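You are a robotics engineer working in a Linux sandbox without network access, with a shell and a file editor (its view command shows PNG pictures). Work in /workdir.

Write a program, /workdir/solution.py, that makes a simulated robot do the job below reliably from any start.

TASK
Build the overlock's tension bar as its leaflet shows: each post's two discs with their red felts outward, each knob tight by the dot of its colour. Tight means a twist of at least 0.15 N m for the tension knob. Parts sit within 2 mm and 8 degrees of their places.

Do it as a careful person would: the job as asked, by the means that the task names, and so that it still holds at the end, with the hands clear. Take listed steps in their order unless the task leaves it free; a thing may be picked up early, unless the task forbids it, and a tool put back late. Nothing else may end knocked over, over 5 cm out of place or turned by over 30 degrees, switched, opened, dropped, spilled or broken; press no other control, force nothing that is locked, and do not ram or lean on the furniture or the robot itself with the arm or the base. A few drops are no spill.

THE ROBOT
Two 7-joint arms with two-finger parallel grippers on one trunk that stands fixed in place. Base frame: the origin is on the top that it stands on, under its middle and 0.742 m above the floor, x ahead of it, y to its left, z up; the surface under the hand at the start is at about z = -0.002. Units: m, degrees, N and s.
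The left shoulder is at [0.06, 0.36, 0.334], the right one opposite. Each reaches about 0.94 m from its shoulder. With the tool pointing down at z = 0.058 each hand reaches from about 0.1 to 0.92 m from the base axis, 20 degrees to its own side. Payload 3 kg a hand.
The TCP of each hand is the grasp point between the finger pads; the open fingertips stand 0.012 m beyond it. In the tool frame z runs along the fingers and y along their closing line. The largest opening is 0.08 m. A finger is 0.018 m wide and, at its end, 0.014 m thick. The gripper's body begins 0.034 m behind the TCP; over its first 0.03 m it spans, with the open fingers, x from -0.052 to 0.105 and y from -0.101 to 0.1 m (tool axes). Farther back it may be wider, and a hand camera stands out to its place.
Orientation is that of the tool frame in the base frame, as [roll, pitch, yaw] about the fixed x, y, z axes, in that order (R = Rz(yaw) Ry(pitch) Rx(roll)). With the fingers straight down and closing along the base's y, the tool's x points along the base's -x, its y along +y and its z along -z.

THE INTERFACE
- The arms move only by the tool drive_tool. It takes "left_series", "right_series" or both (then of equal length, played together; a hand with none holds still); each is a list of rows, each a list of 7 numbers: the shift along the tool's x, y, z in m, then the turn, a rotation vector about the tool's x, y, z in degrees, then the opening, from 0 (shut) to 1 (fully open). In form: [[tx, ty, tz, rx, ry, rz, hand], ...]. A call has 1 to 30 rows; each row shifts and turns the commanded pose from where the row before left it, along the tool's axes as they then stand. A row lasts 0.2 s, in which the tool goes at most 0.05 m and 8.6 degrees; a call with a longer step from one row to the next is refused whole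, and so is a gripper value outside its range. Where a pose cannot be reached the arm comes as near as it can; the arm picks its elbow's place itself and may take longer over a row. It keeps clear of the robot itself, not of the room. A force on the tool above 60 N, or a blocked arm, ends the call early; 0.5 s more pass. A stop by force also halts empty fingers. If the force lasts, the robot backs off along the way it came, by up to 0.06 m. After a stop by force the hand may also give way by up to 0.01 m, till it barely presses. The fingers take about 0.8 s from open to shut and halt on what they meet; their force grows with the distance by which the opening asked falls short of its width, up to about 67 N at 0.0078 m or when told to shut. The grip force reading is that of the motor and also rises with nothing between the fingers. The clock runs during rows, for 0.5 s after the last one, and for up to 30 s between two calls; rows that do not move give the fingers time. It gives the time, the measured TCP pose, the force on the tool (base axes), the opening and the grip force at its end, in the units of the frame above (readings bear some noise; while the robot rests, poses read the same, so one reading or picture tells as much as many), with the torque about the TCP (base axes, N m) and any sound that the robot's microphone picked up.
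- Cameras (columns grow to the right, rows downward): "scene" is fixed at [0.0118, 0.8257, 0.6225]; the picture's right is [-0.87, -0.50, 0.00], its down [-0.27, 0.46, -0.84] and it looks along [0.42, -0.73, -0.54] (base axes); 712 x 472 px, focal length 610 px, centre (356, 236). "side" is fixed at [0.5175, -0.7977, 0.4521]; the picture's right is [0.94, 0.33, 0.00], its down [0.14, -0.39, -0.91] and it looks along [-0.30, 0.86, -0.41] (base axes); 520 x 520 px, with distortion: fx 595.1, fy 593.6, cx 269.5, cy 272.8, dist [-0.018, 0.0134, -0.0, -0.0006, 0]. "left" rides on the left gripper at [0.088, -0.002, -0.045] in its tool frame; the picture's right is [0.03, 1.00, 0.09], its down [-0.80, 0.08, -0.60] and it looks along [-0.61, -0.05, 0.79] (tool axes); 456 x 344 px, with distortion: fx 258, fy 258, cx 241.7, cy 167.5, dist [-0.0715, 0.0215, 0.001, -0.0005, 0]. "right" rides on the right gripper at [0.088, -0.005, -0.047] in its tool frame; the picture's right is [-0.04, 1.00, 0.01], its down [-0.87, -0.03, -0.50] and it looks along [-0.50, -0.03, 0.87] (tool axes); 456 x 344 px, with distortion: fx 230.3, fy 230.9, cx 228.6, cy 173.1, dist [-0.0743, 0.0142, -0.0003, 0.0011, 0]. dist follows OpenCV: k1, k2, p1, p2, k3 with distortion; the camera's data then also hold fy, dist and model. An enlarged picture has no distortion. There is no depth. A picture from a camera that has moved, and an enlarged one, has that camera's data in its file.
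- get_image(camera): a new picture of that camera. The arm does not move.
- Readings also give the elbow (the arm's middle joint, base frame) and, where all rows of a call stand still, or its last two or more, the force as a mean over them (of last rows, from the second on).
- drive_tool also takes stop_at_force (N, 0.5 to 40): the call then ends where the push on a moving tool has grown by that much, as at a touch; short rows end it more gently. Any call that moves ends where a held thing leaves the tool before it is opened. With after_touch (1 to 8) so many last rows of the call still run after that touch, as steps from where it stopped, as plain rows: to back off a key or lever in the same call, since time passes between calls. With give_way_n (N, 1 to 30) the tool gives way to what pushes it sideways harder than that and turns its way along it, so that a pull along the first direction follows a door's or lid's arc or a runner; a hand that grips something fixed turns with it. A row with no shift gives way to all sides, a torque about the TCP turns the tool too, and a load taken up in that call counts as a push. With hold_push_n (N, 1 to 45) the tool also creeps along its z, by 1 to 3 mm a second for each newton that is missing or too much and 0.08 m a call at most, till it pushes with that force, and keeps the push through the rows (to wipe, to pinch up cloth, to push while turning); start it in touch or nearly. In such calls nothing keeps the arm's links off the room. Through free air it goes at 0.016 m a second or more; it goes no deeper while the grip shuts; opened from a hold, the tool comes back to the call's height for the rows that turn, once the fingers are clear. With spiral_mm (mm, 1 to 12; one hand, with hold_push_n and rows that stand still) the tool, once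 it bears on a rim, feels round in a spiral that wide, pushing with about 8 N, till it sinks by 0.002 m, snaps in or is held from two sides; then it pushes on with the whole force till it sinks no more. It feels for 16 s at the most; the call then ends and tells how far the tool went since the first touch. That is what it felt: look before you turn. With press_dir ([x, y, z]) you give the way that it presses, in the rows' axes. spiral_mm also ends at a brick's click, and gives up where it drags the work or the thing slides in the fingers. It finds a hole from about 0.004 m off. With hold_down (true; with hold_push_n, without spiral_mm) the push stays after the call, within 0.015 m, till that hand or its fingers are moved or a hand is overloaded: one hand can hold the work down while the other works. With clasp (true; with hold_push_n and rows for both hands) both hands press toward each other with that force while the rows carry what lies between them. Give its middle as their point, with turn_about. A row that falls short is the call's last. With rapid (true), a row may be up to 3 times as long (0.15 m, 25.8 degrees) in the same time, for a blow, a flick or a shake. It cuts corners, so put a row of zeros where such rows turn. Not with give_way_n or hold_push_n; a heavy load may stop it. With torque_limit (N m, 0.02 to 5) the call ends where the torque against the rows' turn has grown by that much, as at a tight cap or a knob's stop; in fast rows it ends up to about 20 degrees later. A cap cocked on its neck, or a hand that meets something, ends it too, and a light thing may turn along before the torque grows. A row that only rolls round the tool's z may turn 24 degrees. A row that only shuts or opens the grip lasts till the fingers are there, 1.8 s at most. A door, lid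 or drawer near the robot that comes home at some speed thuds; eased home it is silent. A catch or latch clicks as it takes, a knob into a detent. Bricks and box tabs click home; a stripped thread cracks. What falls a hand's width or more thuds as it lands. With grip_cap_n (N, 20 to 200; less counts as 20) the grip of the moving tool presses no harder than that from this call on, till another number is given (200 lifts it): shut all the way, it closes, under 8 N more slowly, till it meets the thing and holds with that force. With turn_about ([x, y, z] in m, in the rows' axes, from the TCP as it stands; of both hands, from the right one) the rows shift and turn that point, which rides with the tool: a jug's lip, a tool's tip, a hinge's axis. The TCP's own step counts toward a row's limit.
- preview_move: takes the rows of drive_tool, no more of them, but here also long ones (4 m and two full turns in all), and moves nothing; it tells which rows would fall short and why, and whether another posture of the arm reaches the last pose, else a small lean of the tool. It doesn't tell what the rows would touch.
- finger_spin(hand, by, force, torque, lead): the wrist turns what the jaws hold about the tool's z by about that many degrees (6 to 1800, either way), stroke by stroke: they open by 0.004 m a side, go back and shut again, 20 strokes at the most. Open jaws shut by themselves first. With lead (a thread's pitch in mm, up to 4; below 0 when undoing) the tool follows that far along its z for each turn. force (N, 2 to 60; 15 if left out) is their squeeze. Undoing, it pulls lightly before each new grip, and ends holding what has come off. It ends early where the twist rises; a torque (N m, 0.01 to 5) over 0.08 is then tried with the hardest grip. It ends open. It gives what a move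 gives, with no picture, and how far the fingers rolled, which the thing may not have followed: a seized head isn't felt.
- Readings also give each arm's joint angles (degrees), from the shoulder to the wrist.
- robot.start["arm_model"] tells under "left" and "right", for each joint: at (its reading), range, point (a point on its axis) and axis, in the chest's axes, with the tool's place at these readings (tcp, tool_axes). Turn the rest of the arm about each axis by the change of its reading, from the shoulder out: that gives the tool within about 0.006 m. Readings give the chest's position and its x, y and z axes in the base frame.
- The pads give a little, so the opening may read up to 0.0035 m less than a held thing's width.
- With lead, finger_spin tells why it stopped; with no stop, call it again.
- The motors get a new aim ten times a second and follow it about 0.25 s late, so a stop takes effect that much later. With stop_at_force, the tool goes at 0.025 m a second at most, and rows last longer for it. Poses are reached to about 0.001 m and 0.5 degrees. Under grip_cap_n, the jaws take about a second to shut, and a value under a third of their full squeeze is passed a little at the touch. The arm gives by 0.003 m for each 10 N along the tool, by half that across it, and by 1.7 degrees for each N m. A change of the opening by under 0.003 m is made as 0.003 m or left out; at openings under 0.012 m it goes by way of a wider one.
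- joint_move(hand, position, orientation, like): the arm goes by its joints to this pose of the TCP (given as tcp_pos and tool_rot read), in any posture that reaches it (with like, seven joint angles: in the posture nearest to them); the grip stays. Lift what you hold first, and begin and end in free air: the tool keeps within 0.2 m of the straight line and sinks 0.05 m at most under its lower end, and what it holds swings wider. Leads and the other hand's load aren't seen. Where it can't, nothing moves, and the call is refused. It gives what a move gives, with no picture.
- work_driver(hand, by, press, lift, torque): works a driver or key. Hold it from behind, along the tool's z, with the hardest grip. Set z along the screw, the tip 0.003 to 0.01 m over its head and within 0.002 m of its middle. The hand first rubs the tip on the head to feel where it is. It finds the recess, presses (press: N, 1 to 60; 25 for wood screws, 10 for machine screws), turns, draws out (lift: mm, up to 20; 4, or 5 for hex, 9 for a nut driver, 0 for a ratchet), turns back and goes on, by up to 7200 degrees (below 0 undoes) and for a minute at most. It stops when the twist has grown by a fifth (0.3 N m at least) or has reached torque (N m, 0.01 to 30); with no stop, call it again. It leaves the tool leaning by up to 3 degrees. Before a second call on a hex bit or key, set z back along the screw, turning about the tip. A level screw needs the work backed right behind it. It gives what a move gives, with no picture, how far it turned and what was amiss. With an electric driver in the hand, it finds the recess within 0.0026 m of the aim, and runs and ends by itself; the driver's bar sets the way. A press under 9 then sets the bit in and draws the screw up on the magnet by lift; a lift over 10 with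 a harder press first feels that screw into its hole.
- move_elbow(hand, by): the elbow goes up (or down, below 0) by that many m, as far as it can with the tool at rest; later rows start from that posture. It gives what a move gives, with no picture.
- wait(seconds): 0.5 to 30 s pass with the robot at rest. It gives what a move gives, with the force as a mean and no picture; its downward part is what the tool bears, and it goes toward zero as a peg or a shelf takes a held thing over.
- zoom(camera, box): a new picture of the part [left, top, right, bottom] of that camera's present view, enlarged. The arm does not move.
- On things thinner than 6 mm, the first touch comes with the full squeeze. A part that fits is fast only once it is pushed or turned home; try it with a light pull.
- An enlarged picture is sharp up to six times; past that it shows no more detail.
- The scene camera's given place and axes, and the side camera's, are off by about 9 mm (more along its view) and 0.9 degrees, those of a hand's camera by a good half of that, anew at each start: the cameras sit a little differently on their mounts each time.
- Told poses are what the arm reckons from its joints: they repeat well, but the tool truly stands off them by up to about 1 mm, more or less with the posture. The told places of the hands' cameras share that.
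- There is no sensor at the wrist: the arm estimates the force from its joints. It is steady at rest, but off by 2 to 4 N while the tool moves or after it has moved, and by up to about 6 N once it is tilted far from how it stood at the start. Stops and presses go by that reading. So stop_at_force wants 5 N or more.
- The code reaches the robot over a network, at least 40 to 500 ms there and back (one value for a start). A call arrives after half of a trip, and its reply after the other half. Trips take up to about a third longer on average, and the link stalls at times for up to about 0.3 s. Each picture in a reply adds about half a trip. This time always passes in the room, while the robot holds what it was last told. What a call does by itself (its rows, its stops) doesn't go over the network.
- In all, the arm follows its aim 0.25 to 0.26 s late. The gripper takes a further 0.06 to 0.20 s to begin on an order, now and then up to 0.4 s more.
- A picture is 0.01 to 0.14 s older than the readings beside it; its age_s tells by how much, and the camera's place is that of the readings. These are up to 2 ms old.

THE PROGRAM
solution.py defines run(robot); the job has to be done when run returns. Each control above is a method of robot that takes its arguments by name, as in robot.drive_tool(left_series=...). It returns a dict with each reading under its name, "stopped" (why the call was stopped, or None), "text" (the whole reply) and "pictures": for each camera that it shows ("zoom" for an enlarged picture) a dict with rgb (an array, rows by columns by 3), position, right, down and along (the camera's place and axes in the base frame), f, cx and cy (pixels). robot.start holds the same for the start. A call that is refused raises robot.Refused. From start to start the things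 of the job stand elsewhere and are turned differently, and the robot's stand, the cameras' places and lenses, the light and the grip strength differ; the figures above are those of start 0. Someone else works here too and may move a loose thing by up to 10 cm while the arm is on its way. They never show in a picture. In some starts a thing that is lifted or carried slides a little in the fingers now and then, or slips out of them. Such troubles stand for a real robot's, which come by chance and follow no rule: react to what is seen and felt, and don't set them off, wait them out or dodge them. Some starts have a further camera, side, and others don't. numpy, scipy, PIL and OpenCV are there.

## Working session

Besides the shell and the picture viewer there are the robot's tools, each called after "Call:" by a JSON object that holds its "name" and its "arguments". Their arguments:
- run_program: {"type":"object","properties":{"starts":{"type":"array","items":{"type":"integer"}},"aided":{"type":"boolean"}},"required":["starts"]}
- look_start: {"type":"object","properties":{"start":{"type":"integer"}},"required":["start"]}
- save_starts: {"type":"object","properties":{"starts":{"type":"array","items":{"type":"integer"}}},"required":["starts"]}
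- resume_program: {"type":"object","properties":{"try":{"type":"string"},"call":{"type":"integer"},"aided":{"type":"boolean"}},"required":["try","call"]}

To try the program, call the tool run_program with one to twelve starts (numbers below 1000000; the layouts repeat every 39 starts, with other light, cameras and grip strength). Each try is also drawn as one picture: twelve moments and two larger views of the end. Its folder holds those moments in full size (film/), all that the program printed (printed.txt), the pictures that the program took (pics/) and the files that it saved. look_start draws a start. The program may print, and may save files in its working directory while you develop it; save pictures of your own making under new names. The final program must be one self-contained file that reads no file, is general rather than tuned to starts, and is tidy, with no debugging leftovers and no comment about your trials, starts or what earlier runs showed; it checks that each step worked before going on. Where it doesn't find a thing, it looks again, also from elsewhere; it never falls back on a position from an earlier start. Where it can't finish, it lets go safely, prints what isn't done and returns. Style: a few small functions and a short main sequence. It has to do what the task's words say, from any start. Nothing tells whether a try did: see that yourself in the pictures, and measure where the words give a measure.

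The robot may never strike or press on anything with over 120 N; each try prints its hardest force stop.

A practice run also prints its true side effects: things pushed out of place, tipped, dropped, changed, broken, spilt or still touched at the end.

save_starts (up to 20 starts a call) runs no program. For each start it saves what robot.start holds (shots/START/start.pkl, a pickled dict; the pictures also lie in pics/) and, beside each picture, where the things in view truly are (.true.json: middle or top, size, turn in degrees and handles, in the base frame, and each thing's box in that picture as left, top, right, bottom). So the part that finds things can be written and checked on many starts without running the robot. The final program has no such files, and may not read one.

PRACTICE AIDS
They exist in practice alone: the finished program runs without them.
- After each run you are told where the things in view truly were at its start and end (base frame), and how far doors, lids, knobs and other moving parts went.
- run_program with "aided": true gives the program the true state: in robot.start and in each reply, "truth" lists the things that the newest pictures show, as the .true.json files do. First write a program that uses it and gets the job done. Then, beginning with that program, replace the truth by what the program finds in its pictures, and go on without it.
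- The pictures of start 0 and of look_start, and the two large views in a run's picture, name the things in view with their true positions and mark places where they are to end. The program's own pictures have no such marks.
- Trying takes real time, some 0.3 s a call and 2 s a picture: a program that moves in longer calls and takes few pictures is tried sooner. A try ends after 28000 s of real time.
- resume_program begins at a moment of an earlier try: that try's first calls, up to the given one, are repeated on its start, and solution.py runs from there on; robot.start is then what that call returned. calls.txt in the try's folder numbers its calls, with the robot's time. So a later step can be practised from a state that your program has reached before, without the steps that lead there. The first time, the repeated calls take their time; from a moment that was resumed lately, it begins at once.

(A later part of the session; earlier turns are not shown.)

```bash
cd /workdir && cat src/20_edges.py src/30_shapes.py src/40_spots.py
```

```text
# ---------------------------------------------------------------- fitting outlines to pictures
# An outline is an array [point, 2, 3]: points on a thing's edges, each with a second point just along the edge.

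def ring(radius, z=0.0, count=48, middle=(0, 0)):
    angles = np.linspace(0, 2 * np.pi, count, endpoint=False)[:, None] + [0, 1e-3]
    return np.stack([middle[0] + radius * np.cos(angles), middle[1] + radius * np.sin(angles), z + 0 * angles], -1)


def line(start, end, count):
    share = np.linspace(0, 1, count)[:, None, None] + [[0], [1e-3]]
    return np.multiply(start, 1 - share) + np.multiply(end, share)


def edge_pixels(view, outline):
    pixels = view.project(outline)
    return pixels[:, 0], unit(pixels[:, 1] - pixels[:, 0])[:, ::-1] * [1, -1]


def best_shift(view, outline, reach, grain):
    """The shift across the line of sight, within reach, that lays an outline best on the picture's edges."""
    middle = outline[:, 0].mean(0)
    scale = view.scale(middle)
    logs = cv2.GaussianBlur(view.logs, (0, 0), 0.6 * grain * scale) * np.float32(grain * scale / 8)
    du, dv = cv2.Sobel(logs, -1, 1, 0), cv2.Sobel(logs, -1, 0, 1)
    tensor = np.stack([(du * du).sum(2), (du * dv).sum(2), (dv * dv).sum(2)], -1)
    steps = np.arange(-int(reach / grain), int(reach / grain) + 1) * grain
    shifts = np.array([s for s in itertools.product(steps, steps) if np.hypot(*s) <= reach])
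    pixels, normals = edge_pixels(view, outline)
    places = pixels + shifts[:, None] * scale
    uu, uv, vv = np.moveaxis(sample(tensor, places), -1, 0)
    across = uu * normals[:, 0] ** 2 + 2 * uv * normals[:, 0] * normals[:, 1] + vv * normals[:, 1] ** 2
    strength = np.sqrt(uu + vv)
    score = ((across / (uu + vv + 1e-9)) ** 6 * strength / (strength + 0.04) * view.shows(places)).mean(1)
    return view.pose[:3, :2] @ shifts[score.argmax()], score.max()


def nearest_edges(view, outline, reach):
    """For each point of an outline: the picture's edge within reach (pixels), the normal, and how sure it is (0 to 1)."""
    pixels, normals = edge_pixels(view, outline)
    if not len(pixels):
        return pixels, normals, np.zeros(0)
    span = np.clip(reach, 2, 60)[:, None] + 1
    steps = np.arange(-int(2 * span.max()), int(2 * span.max()) + 1) / 2
    places = pixels[:, None] + normals[:, None] * steps[:, None]
    along = (normals[:, ::-1] * [1, -1])[:, None]
    profile = sum(sample(view.logs, places + along * k) for k in (-2, 0, 2)) / 3
    slope = length(ndimage.gaussian_filter1d(profile, 1.5, axis=1, order=1, mode="nearest")) * 2
    before, here, after = slope[:, :-2], slope[:, 1:-1], slope[:, 2:]
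    sure = here ** 2 / (here ** 2 + 0.015 ** 2) * (here >= before) * (here > after) * (abs(steps[1:-1]) < span)
    pick = np.arange(len(pixels)), (sure * here ** 0.3 * np.exp(-(steps[1:-1] / span) ** 2)).argmax(1)
    fine = (after - before)[pick] / np.maximum(2 * (2 * here - before - after)[pick], 1e-9)
    found = pixels + normals * (steps[1:-1][pick[1]] + np.clip(fine, -1, 1) / 2)[:, None]
    return found, normals, sure[pick] * view.shows(found, 3)


def misses(view, outline, edges):
    """Distances in pixels from an outline's points to their edges."""
    return ((view.project(outline[:, 0]) - edges[0]) * edges[1]).sum(1)


def jacobian(function, at):
    value = function(at)
    return value, np.array([(function(at + step) - value) / 1e-3 for step in np.eye(len(at)) * 1e-3]).T


class Match:
    """A shape's outline paired with the edges near it in one view."""

    def __init__(self, shape, guess, view, reach):
        self.view = view
        self.outline, play = shape.outline(view, guess)
        scale = view.scale(guess[:3, 3]) * MM
        self.edges = nearest_edges(view, apply(guess, self.outline), np.maximum(reach, 1.5 * play) * scale)
        self.noise = np.hypot(play * scale, 0.5)
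        self.limit = np.maximum(self.noise, reach * scale / 3)

    def errors(self, guess):
        return misses(self.view, apply(guess, self.outline), self.edges)

    def weights(self, errors):
        return self.edges[2] / self.noise / np.sqrt(1 + (errors / self.limit) ** 2)

    def agreement(self, guess):
        return self.edges[2] / (1 + (self.errors(guess) / self.noise / 1.5) ** 4)


def fit(shape, guess, views, spread, change=np.zeros(6), reaches=(0.8, 0.6, 0.5, 0.4, 0.35, 0.35)):
    """The pose near a guess (spread: six sigmas, mm and degrees) that suits the views best, and how well (0 to 1)."""
    for reach in reaches:
        matches = [Match(shape, nudged(guess, change), view, reach) for view in views]
        for _ in range(2):
            normal, pull = np.diag(1.0 / np.square(spread)), change / np.square(spread)
            for match in matches:
                errors, slopes = jacobian(lambda c: match.errors(nudged(guess, c)), change)
                weighted = slopes.T * match.weights(errors) ** 2 / 4
                normal, pull = normal + weighted @ slopes, pull + weighted @ errors
            change = change - np.linalg.solve(normal, pull)
    agreement = np.concatenate([match.agreement(nudged(guess, change)) for match in matches])
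    return nudged(guess, change), agreement.sum() / max(len(agreement), 30)


def catch(shape, guess, view, spread, reach=5 * MM, depths=(0, -1.5, 1.5, -3, 3)):
    """Like fit, for one view and a guess that may be some millimetres off."""
    outline = apply(guess, shape.outline(view, guess)[0])
    if len(outline) < 10:
        return guess, 0.0
    shift = best_shift(view, outline, reach, max(reach / 14, 0.3 * MM))[0]
    ray = unit(guess[:3, 3] + shift - view.eye)
    weighted = ray / np.square(spread[:3])
    shift -= ray * (weighted @ shift) / (weighted @ ray)
    shifts = [shift + ray * depth * MM for depth in depths]
    shifts = [s + best_shift(view, outline + s, 1.21 * MM, 0.2 * MM)[0] for s in shifts]
    return max((fit(shape, guess, [view], spread, np.r_[s / MM, 0, 0, 0]) for s in shifts), key=lambda found: found[1])


# ---------------------------------------------------------------- the shapes of the things (sizes in mm)

class Round:
    """A part that is round about its z axis: its profile (z, radius), and its circular edges (radius, z, play)."""

    def __init__(self, profile, rings, flank_play=None):
        self.profile, self.rings, self.flank_play = np.array(profile, float), np.array(rings), flank_play
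        self.radius, self.half = self.profile[:, 1].max() * MM, self.profile[-1, 0] * MM
        circles = [ring(radius, z, int(20 + 3.7 * radius)) for radius, z, _ in rings]
        self.edges = np.concatenate(circles)
        self.play = np.repeat([play for *_, play in rings], [len(circle) for circle in circles])

    def flipped(self):
        return Round(self.profile[::-1] * [-1, 1], self.rings * [1, -1, 1], self.flank_play)

    def silhouette(self, eye):
        """Where the line of sight grazes a cylinder's flank, or a dome."""
        if self.flank_play:
            side, end = unit(np.cross(eye, UP)) * self.radius / MM, UP * (self.half / MM - 1)
            count = int(9 * length(unit(eye)[:2]) ** 2)
            return np.concatenate([line(side - end, side + end, count), line(-side - end, end - side, count)])
        circle = ring(1, 0, 70)
        pick = (abs(eye[2]) * self.profile[:, 1] - np.sign(eye[2]) * np.outer(circle[:, 0] @ eye, self.profile[:, 0])).argmax(1)
        z, radius = self.profile[pick].T
        return (circle * radius[:, None, None] + UP * z[:, None, None])[radius * MM < self.radius]

    def outline(self, view, placed):
        """The edges that a view can see, in the part's frame, and the play of each point."""
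        eye = apply(inverse(placed), view.eye) / MM
        points = self.edges[:, :1]
        toward = points + unit(eye - points) * np.array([[0.4], [1], [2], [4], [8]])
        free = np.all(length(toward[..., :2]) > np.interp(toward[..., 2], *self.profile.T, 0, 0), 1)
        grazed = self.silhouette(eye)
        edges = np.concatenate([self.edges[free], grazed]) * MM
        play = np.r_[self.play[free], [self.flank_play or 0.1] * len(grazed)]
        seen = view.sees(apply(placed, edges[:, 0]))
        return edges[seen], play[seen]


FELT_UP = Round([(-2, 7.5), (-1.5, 10), (-0.35, 12), (0.9, 13.4), (2, 13.4)],
                [(11.47, 2.05, 0.06), (4.43, 2.1, 0.06), (3.27, 2, 0.1), (13.43, 2, 0.1), (13.43, 0.9, 0.2), (3.27, -2.08, 0.06)])
DOME_UP = FELT_UP.flipped()
SPRING = Round([(-8, 8.9), (8, 8.9)],
               [(radius, z * end, play) for end in (-1, 1) for radius, z, play in [(8.95, 8, 0.1), (3.24, 8, 0.1), (8.95, 6, 0.2)]], 0.7)
KNOB = Round([(-9, 13.1), (9, 13.1)], [(7.45, 9.5, 0.15), (13.15, 9, 0.4), (13.15, -8.8, 0.4), (3.3, -9, 0.3)], 0.4)

COLOURS = ("yellow", "red", "green", "blue")
POSTS = np.array([[x, 0, 38.3] for x in (-93, -31, 31, 93)]) * MM
FEET = POSTS * [1, 1, 0]
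DOTS = FEET - [0, 27 * MM, 0]
BAR_TOP, BOSS, BOARD, PEG = 22 * MM, 8 * MM, 8 * MM, 16.7 * MM


class BarShape:
    """The bar's dots and the ends of its posts; its frame lies on its top, midway between the posts."""

    def __init__(self):
        self.stacks = np.full(4, BOSS)

    def outline(self, view, placed):
        eye = apply(inverse(placed), view.eye) / MM
        dots = np.concatenate([ring(7.87, 0, 40, dot / MM) for dot in DOTS])
        for foot, stack in zip(FEET / MM, self.stacks / MM):
            sight = dots[:, :1] + (eye - dots[:, :1]) * np.linspace(8, stack, 8)[:, None] / eye[2]
            dots = dots[length((sight - foot)[..., :2]).min(1) > 14]
        pieces = [dots]
        for top, stack in zip(POSTS / MM, self.stacks / MM):
            if stack < top[2]:
                side = unit(np.cross(eye - top, UP)) * 2.95
                pieces += [ring(2.0, top[2], 24, top)] + [line(top + s - 2 * UP, top + s - 6 * UP, 6) for s in (side, -side)]
        edges = np.concatenate(pieces) * MM
        seen = view.sees(apply(placed, edges[:, 0]))
        return edges[seen], np.full(seen.sum(), 0.08)


class FingersShape:
    """Two edges of each finger's pad, in the tool's frame."""

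    def outline(self, view, placed):
        y = view.gap / MM / 2
        pad = np.concatenate([line([8.58, y + 9.47, 0.9], [8.58, y + 9.47, 7.9], 12), line([8.58, y + 1.5, 9.92], [8.58, y + 8, 9.92], 12)])
        edges = np.concatenate([pad, pad * [1, -1, 1]]) * MM
        seen = view.shows(view.project(apply(placed, edges[:, 0])))
        return edges[seen], np.full(seen.sum(), 0.08)


# ---------------------------------------------------------------- finding the things in pictures

WORK_AREA = np.stack(np.mgrid[80:640, -620:620], -1) * MM
HUES = np.array([48, 357, 138, 220])


def spots(view, z, radii, least):
    """Middles of round things with one of these radii (mm) near a level, the plainest first."""
    places = np.dstack([WORK_AREA, np.full(WORK_AREA.shape[:2], z)])
    pixels = view.project(places)
    logs = sample(view.logs, pixels)
    grain = ((cv2.Sobel(logs, -1, 0, 1) + 1j * cv2.Sobel(logs, -1, 1, 0)) ** 2).sum(2)
    grain *= view.shows(pixels) / (abs(grain) + 0.02)
    offsets = np.arange(-18, 19)[:, None] + 1j * np.arange(-18, 19)
    roundness = 0
    for radius in radii:
        band = np.exp(-(abs(offsets) - radius) ** 2 / 4)
        kernel = band / band.sum() * np.exp(2j * np.angle(offsets))
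        roundness = np.maximum(roundness, cv2.filter2D(grain.real, -1, kernel.real) + cv2.filter2D(grain.imag, -1, kernel.imag))
    peaks = (roundness == ndimage.maximum_filter(roundness, 25)) & (roundness > least)
    found = places[peaks][np.argsort(-roundness[peaks])]
    return found[view.sees(found)]


def colour_at(view, placed, radii, z=0.0, percent=50):
    """The log colour along circles (mm) about the z axis of a pose."""
    points = np.stack([ring(radius, z)[:, 0] for radius in radii]) * MM
    return np.percentile(sample(view.logs, view.project(apply(placed, points))), percent, axis=(0, 1))


def likeness(colour):
    """How strongly a log colour, taken against white, shows each of the four paints (0 to 1)."""
    chroma = colour @ np.exp(2j * np.pi * np.arange(3) / 3)
    return np.exp(-(wrap(np.angle(chroma, deg=True) - HUES) / 30) ** 2) * min(abs(chroma) / 0.35, 1)


def find_bar(view, z):
    """The rough pose of the bar, whose top is near level z, from the row of its dots; None if it is not in view."""
    places = spots(view, z, [8], 0.3)[:40]
    paints = np.array([likeness(colour_at(view, pose(place=p), [2, 4]) - colour_at(view, pose(place=p), [12.5], percent=65)) for p in places])
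    best, row = 2.2, None
    for a, b in itertools.permutations(places, 2):
        if abs(length(b - a) - 62 * MM) < 8 * MM:
            gaps = length(places - (a + np.outer([-1, 0, 1, 2], b - a))[:, None])
            votes = paints[gaps.argmin(1), range(4)] * (gaps.min(1) < 5 * MM)
            if votes.sum() > best:
                best, row = votes.sum(), np.polyfit(DOTS[:, 0], places[gaps.argmin(1)], 1, w=votes)
    if row is None:
        return None
    along, middle = row
    return pose(turn(UP * bearing_of(along)), view.eye + (middle - view.eye) / length(along)) @ pose(place=-DOTS.mean(0))


def stereo_points(a, b):
    """The places of the features that two views share."""
    sift = cv2.SIFT_create(contrastThreshold=0.015)
    (keys_a, looks_a), (keys_b, looks_b) = (sift.detectAndCompute(cv2.cvtColor(v.rgb, cv2.COLOR_RGB2GRAY), None) for v in (a, b))
    if not keys_a or not keys_b:
        return np.zeros((0, 3))
    pairs = cv2.BFMatcher(crossCheck=True).match(looks_a, looks_b)
    rays_a, rays_b = a.rays([keys_a[m.queryIdx].pt for m in pairs]), b.rays([keys_b[m.trainIdx].pt for m in pairs])
    normals = np.cross(rays_a, rays_b)
    depths = (np.cross(b.eye - a.eye, rays_b) * normals).sum(1) / np.maximum(length(normals) ** 2, 1e-9)
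    meet = (abs(unit(normals) @ (b.eye - a.eye)) < 3 * MM) & (depths > 0.15) & (depths < 0.9)
    return (a.eye + rays_a * depths[:, None])[meet]


def find_leaflets(views, table):
    """The plane (normal and offset) of the leaflets, which lean back by 30 degrees; None if the views don't show it."""
    points = np.concatenate([stereo_points(a, b) for a, b in zip(views, views[1:])])
    points = points[(points[:, 2] > table + 0.03) & (points[:, 0] > 0.3)]
    best, plane = 15, None
    for bearing in np.arange(-30, 30, 0.5):
        normal = turn(UP * bearing) @ turn([0, -60, 0]) @ UP
        offsets = points @ normal
        votes = np.exp(-((offsets[:, None] - offsets) / (3 * MM)) ** 2).sum(1)
        if votes.max(initial=0) > best:
            best, plane = votes.max(), (normal, offsets[votes.argmax()])
    return plane


@dataclass(eq=False)
class Part:
    shape: Round
    kind: str
    pose: np.ndarray
    score: float

    @property
    def place(self):
        return self.pose[:3, 3]

    @property
    def axis(self):
        return self.pose[:3, 2] if angle_between(self.pose[:3, 2], UP) > 6 else UP


def kind_of(view, shape, placed):
    """Names a part by its colour; None if that doesn't suit its shape."""
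    if shape is KNOB:
        points = apply(placed, np.stack([ring(10.5, z)[:, 0] for z in (9, 0)]) * MM)
        colours = sample(view.logs, view.project(points)).reshape(-1, 3) - view.arm.white
        paints = np.mean([likeness(colour) for colour in colours], 0)
        return f"{COLOURS[paints.argmax()]} knob" if paints.max() > 0.15 else None
    colour = colour_at(view, placed, np.array([0.55, 0.67, 0.8]) * shape.radius / MM, shape.half / MM, 35) - view.arm.white
    if shape is SPRING:
        return "white spring" if colour.mean() > -0.33 else "black spring"
    red = likeness(colour)[1] > 0.4
    return {(FELT_UP, True): "felt-up disc", (DOME_UP, False): "dome-up disc"}.get((shape, red))


def identify(view, place):
    """The part near a place that explains a view best."""
    parts = []
    for shape in (FELT_UP, DOME_UP, SPRING, KNOB):
        placed, score = catch(shape, pose(place=place), view, [5, 5, 6, 2, 2, 1], 8 * MM, depths=(0,))
        parts.append(Part(shape, kind_of(view, shape, placed), placed, score))
    return max((part for part in parts if part.kind), key=lambda part: part.score)
```

```bash
cd /workdir && cat src/50_bench.py src/60_survey.py
```

```text
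# ---------------------------------------------------------------- the work place, and getting about in it

USUAL_JOINTS = np.array([40, -25, 0, 168, 0, 37, -45.0])
TUCKED_JOINTS = np.array([75, 11, -40, 147, -160, -26, -25.0])


def column(place, radius, height):
    """Points on the flank of an upright cylinder."""
    levels = np.linspace(height, 0, int(height / 0.02) + 1, endpoint=False)
    return np.concatenate([ring(radius, z, int(8 + radius / 0.004))[:, 0] + place for z in levels])


def hand_boxes(opening):
    """Low and high corners of the hand's body, its plug, camera and wrist, and the fingers' tips and roots."""
    y = opening / MM / 2
    body = [[(-32, -103, -95), (32, 103, -34)], [(-52, -40, -95), (-32, 40, -34)],
            [(32, -20, -85), (110, 20, -42)], [(-55, -55, -290), (55, 55, -95)]]
    finger = np.array([[(-9, y, -8), (9, y + 17, 12)], [(-11, y, -34), (11, y + 27, -8)]])
    return np.sort(np.concatenate([body, finger, finger * [1, -1, 1]]), axis=1) * MM


class Bench:
    """What the robot knows of its work place."""

    def __init__(self, robot):
        self.robot = robot
        self.arms = [Arm(robot, side) for side in ("left", "right")]
        self.bar, self.bar_shape, self.leaflets = None, BarShape(), None
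        self.parts, self.held, self.tried = [], None, []

    @property
    def table(self):
        return self.bar[2, 3] - BAR_TOP

    def on_post(self, index, height):
        return apply(self.bar, FEET[index] + UP * height)

    def obstacles(self, arm, target=None):
        """Points on all that the hand has to keep clear of, but for what stands right at a target."""
        top = [(x, y, 0) for x in np.linspace(-128, 128, 27) for y in np.linspace(-43, 35, 9)]
        guides = [(x + side, 25.5, z) for x in FEET[:, 0] / MM for side in (-5, 5) for z in (8, 16)]
        things = [apply(self.bar, np.array(top + guides) * MM), column(UP * self.table, 0.075, 0.12)]
        for foot, stack in zip(apply(self.bar, FEET), self.bar_shape.stacks):
            things += [column(foot, 3 * MM, POSTS[0, 2]), column(foot, 13.5 * MM, stack)]
        things += [apply(part.pose, part.shape.edges[::5, 0] * MM) for part in self.parts]
        things += [column(other.base, 0.098 if other is arm else 0.135, 0.4) for other in self.arms]
        return np.concatenate([points for points in things if target is None or length((points - target)[:, :2]).max() > 19 * MM])

    def clearance(self, tool, opening, obstacles):
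        """The hand's least distance from the obstacles, the leaflets and the boards; below 0 where they meet."""
        boxes = hand_boxes(opening)
        local = apply(inverse(tool), obstacles)
        local = local[length(local[:, :2]) < 0.14, None]
        outside = np.maximum(boxes[:, 0] - local, local - boxes[:, 1])
        gaps = length(np.maximum(outside, 0)) + np.minimum(outside.max(-1), 0)
        corners = apply(tool, boxes[:, list(itertools.product((0, 1), repeat=3)), range(3)])
        normal, offset = self.leaflets
        return min(gaps.min(initial=1), (corners @ normal).min() - offset - 3 * MM, corners[:4, :, 2].min() - self.table - BOARD)


def holding(held, place, heading, axis=UP):
    """The tool's pose that puts a part (held: its pose in the tool) at a place, with its axis along a direction."""
    rotation = swing(UP, axis) @ swing(hanging(heading) @ held[:3, 2], UP) @ hanging(heading)
    return pose(rotation, place - rotation @ held[:3, 3])


def strain(arm, tool):
    """How awkward a pose's distance is for an arm."""
    return np.interp(arm.reach(tool), [0.15, 0.16, 0.2, NEAREST_REACH - MM, NEAREST_REACH, 0.38, 0.62, 0.77, 0.81],
                     [50, 3.5, 2.8, 2.8, 1, 0, 0, 2.5, 50])


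def awkwardness(bench, arm, tool, opening, obstacles):
    """How badly a pose suits an arm: by its reach, its wrist's range, the room about the hand and earlier failures."""
    twist = abs(wrap(arm.polar(tool)[3] - arm.middle_heading(tool, arm.reach(tool) < NEAREST_REACH)))
    room = bench.clearance(tool, opening, obstacles) / MM
    failures = sum(other is arm and length((old - tool)[:3, 3]) < 0.02 and length(turn_of(inverse(old) @ tool)) < 35 for other, old in bench.tried)
    return (strain(arm, tool) + np.interp(twist, [0, 110, 145, 170], [0, 0.5, 2, 50])
            + np.interp(room, [-20, 0, 2, 8], [80, 8, 2.5, 0]) + 2 * failures)


def route(bench, goal):
    """Way points for the arm in use: up, across at a height that is clear, and down to the goal."""
    arm = bench.arm
    if arm.tucked:
        outward = [unit((tool[:3, 3] - arm.base) * [1, 1, 0]) * (TUCKED_REACH - arm.polar(tool)[0]) for tool in (arm.aim, goal)]
        return [raised(shifted(tool, way), TRAVEL_HEIGHT) for tool, way in zip((arm.aim, goal), outward)] + [goal]
    obstacles = bench.obstacles(arm)
    for height in np.arange(TRAVEL_HEIGHT, 0.3, 0.03):
        ways = [raised(arm.aim, height), raised(goal, height)]
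        rooms = [bench.clearance(tool, arm.opening, obstacles) for tool in (ways[0], *arm.between(*ways, 0.03, 12))]
        if min(rooms) >= min(10 * MM, rooms[0] - 3 * MM, rooms[-1] - 3 * MM):
            break
    return ways + [goal]


def take_posture(bench, tucked):
    """Tucks or untucks the arm in use, or brings a strayed elbow back up, over the middle of the table."""
    arm = bench.arm
    if tucked != arm.tucked or (not tucked and max(abs(arm.joints[[2, 4]])) > 60):
        _, bearing, _, heading = arm.polar(arm.aim)
        reach, height = (TUCKED_REACH, TRAVEL_HEIGHT) if arm.tucked else (0.33, 0.19)
        if angle_between(arm.pose[:3, 2], -UP) < 12 or not -150 < arm.joints[4] < -60:
            arm.go(*route(bench, arm.at(reach, -40, height, (heading - bearing) * arm.sign)))
        arm.swing_to(TUCKED_JOINTS if tucked else USUAL_JOINTS)
        print("   swung", arm.side, arm.joints)  # DEV


def use(bench, arm, tucked=False):
    """Sends the other arm to rest, and readies this one."""
    if bench.arm is not arm:
        park(bench)
    bench.arm = arm
    take_posture(bench, tucked)


def park(bench):
    take_posture(bench, False)
    bench.arm.go(*route(bench, bench.arm.rest))


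def approach(bench, options, opening, hover):
    """Takes the best of some options (arm, pose, extra cost) that is in reach, and readies its arm."""
    obstacles = {arm: bench.obstacles(arm, tool[:3, 3]) for arm, tool in {arm: tool for arm, tool, _ in options[::-1]}.items()}
    costs = [awkwardness(bench, arm, tool, opening, obstacles[arm]) + extra for arm, tool, extra in options]
    for index in np.argsort(costs)[:40]:
        arm, tool, _ = options[index]
        if costs[index] < 30:
            use(bench, arm, arm.reach(tool) < NEAREST_REACH)
            if arm.can_reach(*route(bench, shifted(tool, UP * hover)), tool):
                print("  option", arm.side, "cost %.1f (best %.1f) reach %.2f lean %.0f room %.1f" % (costs[index], min(costs), arm.reach(tool), angle_between(tool[:3, 2], -UP), bench.clearance(tool, opening, obstacles[arm]) * 1000), arm.polar(tool))  # DEV
                bench.tried.append((arm, tool))
                return tool
    raise Trouble("no hand can get there")


# ---------------------------------------------------------------- getting to know the work place

STRIPS = (0.08, 0.24, 0.40)
COARSE_TO_FINE = (3, 2, 1, 0.6, 0.4, 0.35)


def lookout(arm, x, y, ahead=5):
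    """The tool's pose in which its camera is high over this place and looks down, and so many degrees ahead."""
    axis = arm.camera[:3, 2]
    tool = pose(hanging(0, np.degrees(np.arctan2(-axis[0], axis[2])) - ahead))
    return shifted(tool, [x, y, 0.37] - apply(tool, arm.camera[:3, 3]))


def sight_bar(bench):
    """The bar's pose as the arm in use sees it from where it is, with the views; None if it doesn't see it."""
    arm = bench.arm
    rough = find_bar(arm.overview(), BAR_TOP)
    if rough is None:
        return None
    views = [arm.look(apply(rough, middle), 0.03) for middle in (DOTS + POSTS) / 2]
    placed, score = fit(bench.bar_shape, rough, views, [3, 3, 3, 1, 1, 1], reaches=COARSE_TO_FINE)
    print("  bar seen", arm.side, fmt(placed), "%.2f" % score)  # DEV
    return (placed, views) if score > 0.4 else None


def seek_bar(bench):
    arm = bench.arm
    for x, y in [(0.3, 0.08), (0.25, 0), (0.33, -0.1), (0.27, 0.2)]:
        goal = lookout(arm, x, y * arm.sign)
        arm.go(*(route(bench, goal) if bench.leaflets else [goal]))
        sight = sight_bar(bench)
        if sight:
            return sight
    raise Trouble("the bar is not to be seen")


def levelled(placed):
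    return pose(turn(UP * bearing_of(placed[:, 0])), placed[:3, 3])


def solve_camera(arm, sights):
    """The camera's pose in the hand that makes the sights of the bar agree; the first, far one counts less."""
    marks, first = np.r_[DOTS, POSTS], levelled(sights[0][0])
    seen = [(views[0].tool, apply(inverse(views[0].pose) @ placed, marks)) for placed, views in sights]

    def errors(change):
        camera, bar = nudged(arm.mount, change[:6]), nudged(first, [*change[6:9], 0, 0, change[9]])
        gaps = np.array([apply(tool @ camera, points) - apply(bar, marks) for tool, points in seen]) / MM
        return np.r_[0.3 * gaps[0].ravel(), gaps[1:].ravel(), change[:3] / 20, change[3:6] / 1.5]

    return nudged(arm.mount, optimize.least_squares(errors, np.zeros(10)).x[:6])


def align_with_fingers(arm):
    """Settles the camera's height and roll in the hand, which the sights of the bar leave loose."""
    views = [arm.look(apply(arm.pose, [0.009, side * (arm.gap / 2 + 0.005), 0.008]), 0.014) for side in (-1, 1)]
    tool = views[0].tool
    fits = [fit(FingersShape(), shifted(tool, UP * dz * MM), views, [0.5, 0.5, 2, 0.01, 0.01, 0.01]) for dz in range(-5, 6)]
    placed, score = max(fits, key=lambda found: found[1])
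    print("  fingers", fmt(inverse(tool) @ placed), "%.2f" % score)  # DEV
    if score > 0.6:
        arm.camera = inverse(placed) @ tool @ arm.camera


def calibrate(bench):
    """Finds the bar, and from several sights of it how the camera of the arm in use truly sits and what it sees as white."""
    arm = bench.arm
    sights = [seek_bar(bench)]
    rough = sights[0][0]
    for twist in (45, 125, -35):
        rotation = hanging(arm.middle_heading(rough, False) + twist * arm.sign)
        arm.go(pose(rotation, rough[:3, 3] + UP * 0.16))
        sights += filter(None, [sight_bar(bench)])
    require(len(sights) > 2, "the bar is not to be seen from close by")
    placed, views = sights[-1]
    seen = inverse(views[0].pose) @ placed
    arm.camera = solve_camera(arm, sights)
    align_with_fingers(arm)
    bench.bar = levelled(views[0].pose @ seen)
    arm.white = np.median([colour_at(view, bench.bar @ pose(place=dot), [11], percent=65) for view, dot in zip(views, DOTS)], 0)
    print("CAL", arm.side, (inverse(arm.mount) @ arm.camera)[:3, 3] * 1000, turn_of(inverse(arm.mount) @ arm.camera), fmt(views[0].pose @ seen), arm.white)  # DEV
    bench.robot.keep(arm.side, (arm.camera, arm.white))  # DEV


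def scan(bench, x, y, width=0.095, least=0.42):
    """Looks down from a place, and lists anew the loose parts on the strip of table that runs under it."""
    use(bench, bench.arms[0 if y > 0 else 1])
    arm = bench.arm
    arm.opening = FULL_GAP
    arm.go(*route(bench, lookout(arm, x, y)))
    view, (normal, offset) = arm.overview(), bench.leaflets
    places = spots(view, bench.table + 0.02, [9, 13], least)
    places = places[(abs(places[:, 1] - y) < width) & (places @ normal > offset + 5 * MM)]
    places = places[length(places[:, None] - apply(bench.bar, DOTS)).min(1) > 4 * MM]
    bench.parts = [part for part in bench.parts if abs(part.place[1] - y) > width - 0.01 or not view.sees(part.place[None])[0]]
    for place in places[:20]:
        part = identify(arm.look(place, 0.025), view.on_level(view.project(place), bench.table + 0.014))
        twins = [other for other in bench.parts if length((other.place - part.place)[:2]) < 14 * MM]
        mounted = length((apply(bench.bar, FEET) - part.place)[:, :2]).min() < 18 * MM
        print("    spot", part.kind, fmt(part.pose), "%.2f" % part.score, check(bench, part))  # DEV
        if not mounted and part.score > max([0.62] + [twin.score for twin in twins]):
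            bench.parts = [other for other in bench.parts if other not in twins] + [part]


def survey(bench):
    """Clears the view, and lets each arm find the bar, the leaflets and the parts on its side."""
    for arm in bench.arms:
        arm.opening = FULL_GAP
        arm.go(raised(arm.aim, arm.rest[2, 3]), arm.rest)
    views = []
    for arm in bench.arms:
        use(bench, arm)
        for y in STRIPS[::-1]:
            arm.go(lookout(arm, 0.3, y * arm.sign, ahead=35))
            views.append(arm.overview())
        calibrate(bench)
        bench.leaflets = find_leaflets(views, bench.table)
        require(bench.leaflets, "the leaflets are not to be seen")
        print("LEAF", bench.leaflets)  # DEV
        for y in STRIPS:
            scan(bench, 0.3, y * arm.sign)


def find(bench, kind):
    """The loose parts of a kind; where none is known, it looks again, first nearby and then from other places."""
    strips = sorted([*STRIPS, *np.negative(STRIPS)], key=lambda y: abs(y - bench.arm.place[1]))
    scans = [(0.3, y) for y in strips] + [(x, y * stretch, 0.2, 0.33) for x, stretch in ((0.25, 0.7), (0.35, 1.15)) for y in strips]
    while not any(part.kind == kind for part in bench.parts):
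        require(scans, f"no {kind} is to be seen")
        scan(bench, *scans.pop(0))
    return [part for part in bench.parts if part.kind == kind]
```

```bash
cd /workdir && cat src/70_work.py src/80_main.py src/dev_rec.py; cat tools/stats.py tools/show.py tools/calls.py tools/dev.py
```

```text
# ---------------------------------------------------------------- the steps of the job

HEADINGS = range(0, 360, 15)
SLACK = 8 * MM
POST_TOP = POSTS[0, 2]
TWIST = 0.28


def grasps(bench, part, index):
    """The ways to take a part that is meant for a post; the fingertips stay above the pins of the boards."""
    depth = 3.5 * MM if part.shape.half < 3 * MM else 19.5 * MM - part.shape.half
    post = pose(hanging(0), bench.on_post(index, POST_TOP))
    options = []
    for arm, pitch, heading in itertools.product(bench.arms, (0, -10, -20, -30), HEADINGS):
        held = pose(hanging(0, pitch).T, [0, 0, depth - pitch * 0.09 * MM])
        tool = holding(held, part.place, heading, part.axis)
        leaning = angle_between(tool[:3, 2], -UP) * (0.5 if arm.reach(tool) < NEAREST_REACH else 0.05) - 0.1 * pitch
        options.append((arm, tool, 1.5 * strain(arm, post) + leaning + 0.3 * (arm is not bench.arm)))
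    return options


def pinpoint(bench, part, views):
    """Takes another view of a loose part and refines its pose; forgets the part if it is no longer there."""
    views.append(bench.arm.look(part.place, 0.024))
    placed, score = catch(part.shape, part.pose, views[-1], [2, 2, 4, 8, 8, 1], 8 * MM, (0, -2, 2, -4, 4))
    kind = kind_of(views[-1], part.shape, placed)
    print("   seen", kind, fmt(placed), "%.2f" % score)  # DEV
    if score < 0.6 or kind != part.kind:
        bench.parts.remove(part)
        scan(bench, 0.3, part.place[1], 0.15)
        raise Trouble("it is no longer where it was")
    part.pose = fit(part.shape, placed, views, [2, 2, 2, 5, 5, 1], reaches=COARSE_TO_FINE[1:])[0]


def pick(bench, part, index):
    """Takes a loose part between the fingers and lifts it."""
    width = 2 * part.shape.radius
    tool = approach(bench, grasps(bench, part, index), width + SLACK, 0.03)
    arm, views, offset = bench.arm, [], tool[:3, 3] - part.place
    arm.opening = width + SLACK
    arm.go(*route(bench, tool)[:-1])
    if not arm.tucked:
        pinpoint(bench, part, views)
    arm.go(pose(tool[:3, :3], part.place + offset + UP * 0.03), step=0.02)
    pinpoint(bench, part, views)
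    print("   part", fmt(part.pose), check(bench, part))  # DEV
    if arm.creep(pose(tool[:3, :3], part.place + offset), (0.014, 0)):
        arm.move(shifted(arm.aim, UP * MM))
    held = inverse(arm.pose) @ part.pose
    held[1, 3] = 0
    require(held[2, 3] - part.shape.half < 9.5 * MM, "something keeps the fingers from it")
    arm.set_opening(0)
    print("   gap %.1f" % (arm.gap * 1000), arm.joints)  # DEV
    require(-4.5 * MM < arm.gap - width < 1.5 * MM, "the fingers did not close on it")
    bench.parts.remove(part)
    bench.held = Part(part.shape, part.kind, held, part.score)
    arm.go(shifted(arm.aim, UP * 0.03), step=0.006)


def inspect_held(bench):
    """Measures anew how the part sits in the fingers."""
    arm, held = bench.arm, bench.held
    view = arm.look(apply(arm.pose, held.place), 0.018)
    placed, score = catch(held.shape, view.tool @ held.pose, view, [1, 1, 3, 6, 6, 1])
    print("   held", fmt(inverse(view.tool) @ placed), "%.2f" % score, "on bar", fmt(inverse(bench.bar) @ placed))  # DEV
    require(score > 0.5, "it is not to be seen in the fingers")
    held.pose = inverse(view.tool) @ placed


def refit_bar(bench, index):
    """Measures the bar anew about one post; if it is not where it was, finds it again and gives up this attempt."""
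    near = [i for i in range(4) if abs(i - index) < 2]
    views = [bench.arm.look(apply(bench.bar, (DOTS[i] + POSTS[i]) / 2), 0.032) for i in near]
    views.append(bench.arm.look(bench.on_post(index, POST_TOP), 0.014))
    placed, score = fit(bench.bar_shape, bench.bar, views, [3, 3, 2, 0.15, 0.15, 2], reaches=COARSE_TO_FINE)
    print("   bar", (apply(placed, POSTS[index]) - apply(bench.bar, POSTS[index])) * 1000, fmt(placed), "%.2f" % score)  # DEV
    if score < 0.45:
        take_posture(bench, False)
        bench.bar = levelled(seek_bar(bench)[0])
        raise Trouble("the bar is no longer where it was")
    bench.bar = levelled(placed @ pose(place=POSTS[index])) @ pose(place=-POSTS[index])


def seat_of(bench, shape, index):
    """The height above the bar at which the next part's middle comes to rest on a post."""
    return shape.half + (POST_TOP - 0.7 * MM if shape is KNOB else bench.bar_shape.stacks[index])


def thread(bench, index):
    """Lowers the held part over a post as far as it goes, and lets go."""
    arm, held = bench.arm, bench.held
    width, mouth, seat = 2 * held.shape.radius, POST_TOP + held.shape.half, seat_of(bench, held.shape, index)
    hover = mouth + (18 + 0.7 * angle_between(held.pose[:3, 2], -UP)) * MM
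    across = bearing_of(bench.bar[:, 1])
    options = [(arm, holding(held.pose, bench.on_post(index, seat), across + twist), 1 - np.cos(np.radians(2 * twist))) for twist in HEADINGS]
    heading = arm.polar(approach(bench, options, width + SLACK, hover - seat))[3]

    def at(height):
        return holding(held.pose, bench.on_post(index, height), heading)

    arm.go(*route(bench, at(hover)))
    refit_bar(bench, index)
    inspect_held(bench)
    arm.creep(at(mouth), np.array([9, 5, 2]) * MM)
    for _ in range(4):
        miss = (at(mouth)[:3, 3] - arm.place) * [1, 1, 0]
        if length(miss) < 0.35 * MM:
            break
        arm.go(shifted(arm.aim, 0.7 * miss - UP * 0.2 * MM))
        print("   settle", ((arm.place - at(mouth)[:3, 3]) * 1000).round(2))  # DEV
    before = held.pose
    arm.move(shifted(arm.aim, UP * (at(mouth - 3 * MM)[2, 3] - arm.place[2])), step=1.5 * MM, stop_at_force=6)
    inspect_held(bench)
    require(angle_between(before[:3, 2], held.pose[:3, 2]) < 5, "it caught on the post's end")
    if held.shape is not KNOB:
        arm.move(shifted(arm.aim, UP * (at(seat + 0.5 * MM)[2, 3] - arm.place[2])), step=0.004, stop_at_force=7)
        print("   down", ((arm.place - at(seat)[:3, 3]) * 1000).round(2))  # DEV
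        require(arm.place[2] < at(mouth - 6 * MM)[2, 3], "it does not go over the post")
    arm.set_opening(width + SLACK)
    bench.held = None
    arm.go(raised(arm.aim, at(hover)[2, 3]), step=0.015)


def sight_on_post(bench, part, index, height):
    """The pose of a part that should be on a post at about this height, or None if no such part is there."""
    guess = pose(place=bench.on_post(index, height))
    view = bench.arm.look(guess[:3, 3], 0.022)
    placed, score = catch(part.shape, guess, view, [1, 1, 3, 3, 3, 1])
    print("   on post", kind_of(view, part.shape, placed), fmt(inverse(bench.bar @ pose(place=FEET[index])) @ placed), "%.2f" % score)  # DEV
    return placed if score > 0.45 and kind_of(view, part.shape, placed) == part.kind else None


def withdraw(bench):
    """After a mishap: opens the fingers unless they still hold the part, and rises straight up."""
    arm = bench.arm
    if bench.held and arm.gap < bench.held.shape.radius:
        bench.held = None
    if not bench.held:
        arm.set_opening(max(arm.opening, min(arm.gap + SLACK, FULL_GAP)))
    arm.move(raised(arm.aim, np.interp(arm.polar(arm.aim)[0], [0.16, 0.22], [0.055, 0.1]) if arm.tucked else TRAVEL_HEIGHT), step=0.01)


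def mount(bench, kind, index):
    """Puts a part of one kind on a post, and makes sure that it sits there."""
    print("MOUNT", kind, index)  # DEV
    bench.tried = []
    for _ in range(6):
        part = bench.held or min(find(bench, kind), key=lambda part: length(part.place - bench.on_post(index, 0)))
        seat = seat_of(bench, part.shape, index)
        try:
            if not bench.held:
                pick(bench, part, index)
            thread(bench, index)
            require(sight_on_post(bench, part, index, seat) is not None, "it is not on its post")
            bench.bar_shape.stacks[index] = seat + part.shape.half
            return part
        except (Trouble, bench.robot.Refused) as trouble:
            print(f"{kind} for the {COLOURS[index]} post: {trouble}")
            withdraw(bench)
    raise Trouble("it failed again and again")


def tighten(bench, knob, index):
    """Screws a knob down until it takes the twist."""
    print("TIGHTEN", index)  # DEV
    held, opening = pose(hanging(0).T, [0, 0, 2 * MM]), 2 * KNOB.radius + 12 * MM
    place = bench.on_post(index, seat_of(bench, KNOB, index))
    tools = [holding(held, place, heading) for heading in HEADINGS]
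    tool = approach(bench, [(arm, tool, 40 * max(0.52 - arm.reach(tool), 0)) for arm in bench.arms for tool in tools], opening, 0.035)
    arm, height = bench.arm, seat_of(bench, KNOB, index)
    arm.opening = opening
    arm.go(*route(bench, shifted(tool, UP * 0.035)))
    refit_bar(bench, index)
    for _ in range(8):
        placed = sight_on_post(bench, knob, index, height)
        require(placed is not None, "it is not on its post")
        height = placed[2, 3] - bench.bar[2, 3]
        arm.creep(holding(held, placed[:3, 3], arm.polar(arm.pose)[3]), (0.022, 0) if arm.place[2] > placed[2, 3] + 0.025 else (0,))
        reply = bench.robot.finger_spin(hand=arm.side, by=720, lead=1.0, torque=TWIST)
        stopped = arm.read(reply, resync=True)
        print("   spin", arm.side, arm.place * 1000, arm.joints, extra(reply))  # DEV
        arm.set_opening(opening)
        if "torque asked for" in reply["text"]:
            sight_on_post(bench, knob, index, height)
            arm.go(shifted(arm.aim, UP * 0.035), step=0.01)
            return
    raise Trouble("it does not get tight")


# ---------------------------------------------------------------- the job

SPRINGS = {"yellow": "black", "red": "black", "green": "white", "blue": "white"}


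def run(robot):
    bench = Bench(robot)
    survey(bench)
    print("PARTS", len(bench.parts), *sorted("%s:%.2f" % (p.kind[:4], p.score) for p in bench.parts))  # DEV
    if STOP == "survey": return  # DEV
    for layer in ("dome-up disc", "felt-up disc", "{spring} spring", "{colour} knob"):
        for index, colour in enumerate(COLOURS):
            part = mount(bench, layer.format(spring=SPRINGS[colour], colour=colour), index)
            if part.shape is KNOB:
                tighten(bench, part, index)
    park(bench)
    print("DONE")  # DEV


import pickle as _pickle, time as _time, traceback as _tb
class Recorder:
    def __init__(s, robot):
        s._r = robot; s.start = robot.start; s.Refused = robot.Refused; s.log = [('start', {}, s._pack(robot.start), None)]; s.tag = None; s.kept = {}; s.truth = robot.start.get('truth'); s.t = 0
    def _pack(s, r):
        r = dict(r); r['pictures'] = {k: dict(v, rgb=cv2.imencode('.jpg', v['rgb'], [cv2.IMWRITE_JPEG_QUALITY, 96, cv2.IMWRITE_JPEG_SAMPLING_FACTOR, cv2.IMWRITE_JPEG_SAMPLING_FACTOR_444])[1].tobytes()) for k, v in r.get('pictures', {}).items()}
        return r
    def __getattr__(s, name):
        f = getattr(s._r, name)
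        def call(**kw):
            try: r = f(**kw)
            except s._r.Refused as e:
                s.log.append((name, kw, {'refused': str(e)}, s.tag)); raise
            s.log.append((name, kw, s._pack(r), s.tag)); s.truth = r.get('truth'); s.t = r.get('t', s.t); s.last = r
            return r
        return call
    def keep(s, key, value): s.kept[key] = value
    def save(s):
        _pickle.dump(s.kept, open('kept.pkl', 'wb'))
        _pickle.dump(s.log, open('log.pkl', 'wb'))
def fmt(P): return '%s ax %s' % ((P[:3, 3] * 1000).round(2), np.degrees(np.arcsin(P[:2, 2])).round(1))
def extra(r): return " ".join(l for l in r["text"].split("\n") if not l.startswith(("left", "right", "chest", "truth", "t:")))[:300]
def check(bench, part):
    T = [t for t in bench.robot.truth or [] if 'centre' in t]
    if not T: return ''
    t = min(T, key=lambda t: length(t['centre'] - part.place)); d = (part.place - t['centre']) * 1000
    return 'TRUE %s %s %s' % (t['name'], t['tilt'], d.round(1)) if length(d[:2]) < 15 else 'TRUE none'
_run = run
def run(robot):
    np.set_printoptions(precision=4, suppress=True, linewidth=200)
    rec = Recorder(robot); t0 = _time.time()
    import builtins, io
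    global print
    out = []
    def print(*a, **k):
        out.append('[%d %.0fs] ' % (len(rec.log) - 1, rec.t) + ' '.join(map(str, a)))
    try: _run(rec)
    except Exception: out.append(_tb.format_exc()); out.append('CRASH ' + out[-1].strip().split('\n')[-1])
    finally:
        rec.save(); open('out.txt', 'w').write('\n'.join(out) + '\n'); builtins.print('real %.0f s' % (_time.time() - t0), out[-1][:100] if out else '')
import sys,re,glob,numpy as np,collections
np.set_printoptions(precision=2,suppress=True,linewidth=200)
num=lambda s:[float(x) for x in re.findall(r'-?\d+\.\d*(?:e-?\d+)?',s)]
D=collections.defaultdict(list)
for f in sys.argv[1:]:
    kind=None; last=None; nh=0
    for l in open(f+'/out.txt'):
        if not l.startswith('['): continue
        t=l.split('] ',1)[1].strip(); w=t.split()
        if w[0]=='MOUNT': kind=w[1][:4] if w[2]!='knob' else 'knob'; idx=int(w[3])
        elif w[0]=='TIGHTEN': kind='tight'
        elif w[0]=='gap': D['gap '+kind].append(num(t)[:1]); D['grasp err'].append(last)
        elif w[0] in('creep','settle'):
            last=num(t)[:3]
            if w[1]=='2': D['creep2 err'].append(last)
        elif w[0]=='seen': D['seen '+kind].append(num(t)[-1:])
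        elif w[0]=='part' and 'TRUE' in t and 'none' not in t: D['part err '+kind].append(num(t)[-3:])
        elif w[0]=='bar' and w[1]!='seen': D['bar '+kind].append(num(t)[:3]+num(t)[-1:]); nh=0
        elif w[0]=='held':
            n=num(t); nh+=1
            if nh==1: D['held '+kind].append(n[:6]); h0=n
            else: D['entry err'].append(last[:2]); D['in '+kind].append([n[6]-(idx-1.5)*62,n[7],n[8],np.hypot(n[3]-h0[3],n[4]-h0[4]),n[5]])
        elif w[0]=='down': D['down '+kind].append(num(t)[2:3])
        elif w[0]=='on': D['on '+kind].append(num(t)[:3]+num(t)[-1:])
for k in sorted(D):
    a=np.array(D[k]); print('%-14s%3d'%(k,len(a)),' | '.join('%.2f %.2f~%.2f %.2f'%(c.min(),c.mean(),c.std(),c.max()) for c in a.T).replace('0.','.'))
import sys; sys.path.insert(0,'/workdir/tools')
from dev import *
log=load(sys.argv[1]); ix=[]
for a in sys.argv[2:]:
    ix+=list(range(int(a.split('-')[0]),int(a.split('-')[-1])+1))
ims=[bgr(cv2.resize(pic(log[i])['rgb'],(400,300)),i) for i in ix if i<len(log) and log[i][0]=='zoom']
mont(ims,'/workdir/tmp/a.png',min(4,len(ims)))
import sys; sys.path.insert(0,'/workdir/tools')
from dev import *
log=load(sys.argv[1]); a,b=int(sys.argv[2]),int(sys.argv[3])
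for i in range(a,min(b+1,len(log))):
    n,kw,r,tag=log[i]
    side='left' if ('left_series' in kw or kw.get('hand')=='left' or kw.get('camera')=='left') else 'right'
    k={x:(len(v) if 'series' in x else v) for x,v in kw.items() if x not in('box',)}
    extra=[l for l in r.get('text','').split('\n') if not re.match(r'(left_|right_|chest|t:|truth)',l)]
    if n=='zoom': print(i,n,side[0],tag if tag else ''); continue
    g=lambda x: np.array(r.get(f'{side}_{x}',0))
    print(i,n,k,'p',g('tcp_pos')*1000,'r',g('tool_rot'),'F',g('wrist_force'),'g',g('finger_gap')*1000,g('gripper_force'),*(['J',g('joint angles')] if len(sys.argv)>4 else []),' '.join(extra)[:300],r.get('refused',''))
import sys, glob, pickle, re, cv2, numpy as np
sys.path.insert(0,'/workdir/tools')
from mont import mont
np.set_printoptions(precision=3,suppress=True,linewidth=200)
def load(run):
    return pickle.load(open(run+'/log.pkl','rb'))
def pic(entry,cam='zoom'):
    p=entry[2]['pictures'][cam]; return dict(p,rgb=cv2.imdecode(np.frombuffer(p['rgb'],np.uint8),1))
def start_of(log):
    s=dict(log[0][2]); s['pictures']={k:pic(log[0],k) for k in s['pictures']}; return s
class Stub:
    def __init__(s,log): s.start=start_of(log)
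def bgr(im,text=None):
    im=np.ascontiguousarray(im[:,:,::-1]); im=cv2.resize(im,(456,344)) if abs(im.shape[0]-344)>20 and text=='fit' else im
    if text: cv2.putText(im,str(text),(3,22),0,0.7,(0,255,255),2)
    return im
def source(upto='99'):
    return ''.join(open(f).read() for f in sorted(glob.glob('/workdir/src/[0-9]*.py')) if f.split('/')[-1][:2]<=upto)
def module(upto='99'):
    open('/workdir/tmp/sol.py','w').write(source(upto)); sys.path.insert(0,'/workdir/tmp'); import sol; return sol
CAL0={'left':[0.314,-0.074,-0.589,-4.036,-0.079,-5.451,237.184,22.64,19.263,81.303],'right':[-0.101,0.384,-0.291,1.997,2.343,-4.327,236.893,22.243,19.324,81.015]}
def draw(v,pts,im=None,col=(0,255,0),k=1):
    if im is None: im=cv2.resize(bgr(v.rgb),None,fx=k,fy=k,interpolation=cv2.INTER_CUBIC)
    for p in v.project(pts).reshape(-1,2):
        if np.abs(p).max()<5000: cv2.circle(im,tuple(np.int32(((p+0.5)*k-0.5)*16)),12,col,-1,cv2.LINE_AA,4)
    return im
class FakeArm:
    def __init__(s,log,side,C=np.eye(4)):
        import sol
        s.log,s.side=log,side
        e=[e for e in log if side in e[2].get('pictures',{})][0]
        s.mount=sol.inverse(s.tool(0))@sol.told_pose(e[2]['pictures'][side]); s.camera=s.mount@C
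    def reading(s,i):
        while 'left_tcp_pos' not in s.log[i][2]: i-=1
        return s.log[i][2]
    def tool(s,i):
        import sol
        r=s.reading(i); return sol.pose(sol.Rotation.from_euler('xyz',r[s.side+'_tool_rot'],degrees=True).as_matrix(),r[s.side+'_tcp_pos'])
    def view(s,i):
        import sol
        s.gap=s.reading(i)[s.side+'_finger_gap']; return sol.View(pic(s.log[i]),s)
def cal(x):
    import sol
    x=np.array(x); return sol.pose(sol.turn(x[:3]),x[3:6]*0.001)
def fmt(P):
    return '%s ax %s'%((P[:3,3]*1000).round(2),np.degrees(np.arcsin(P[:2,2])).round(1))
```

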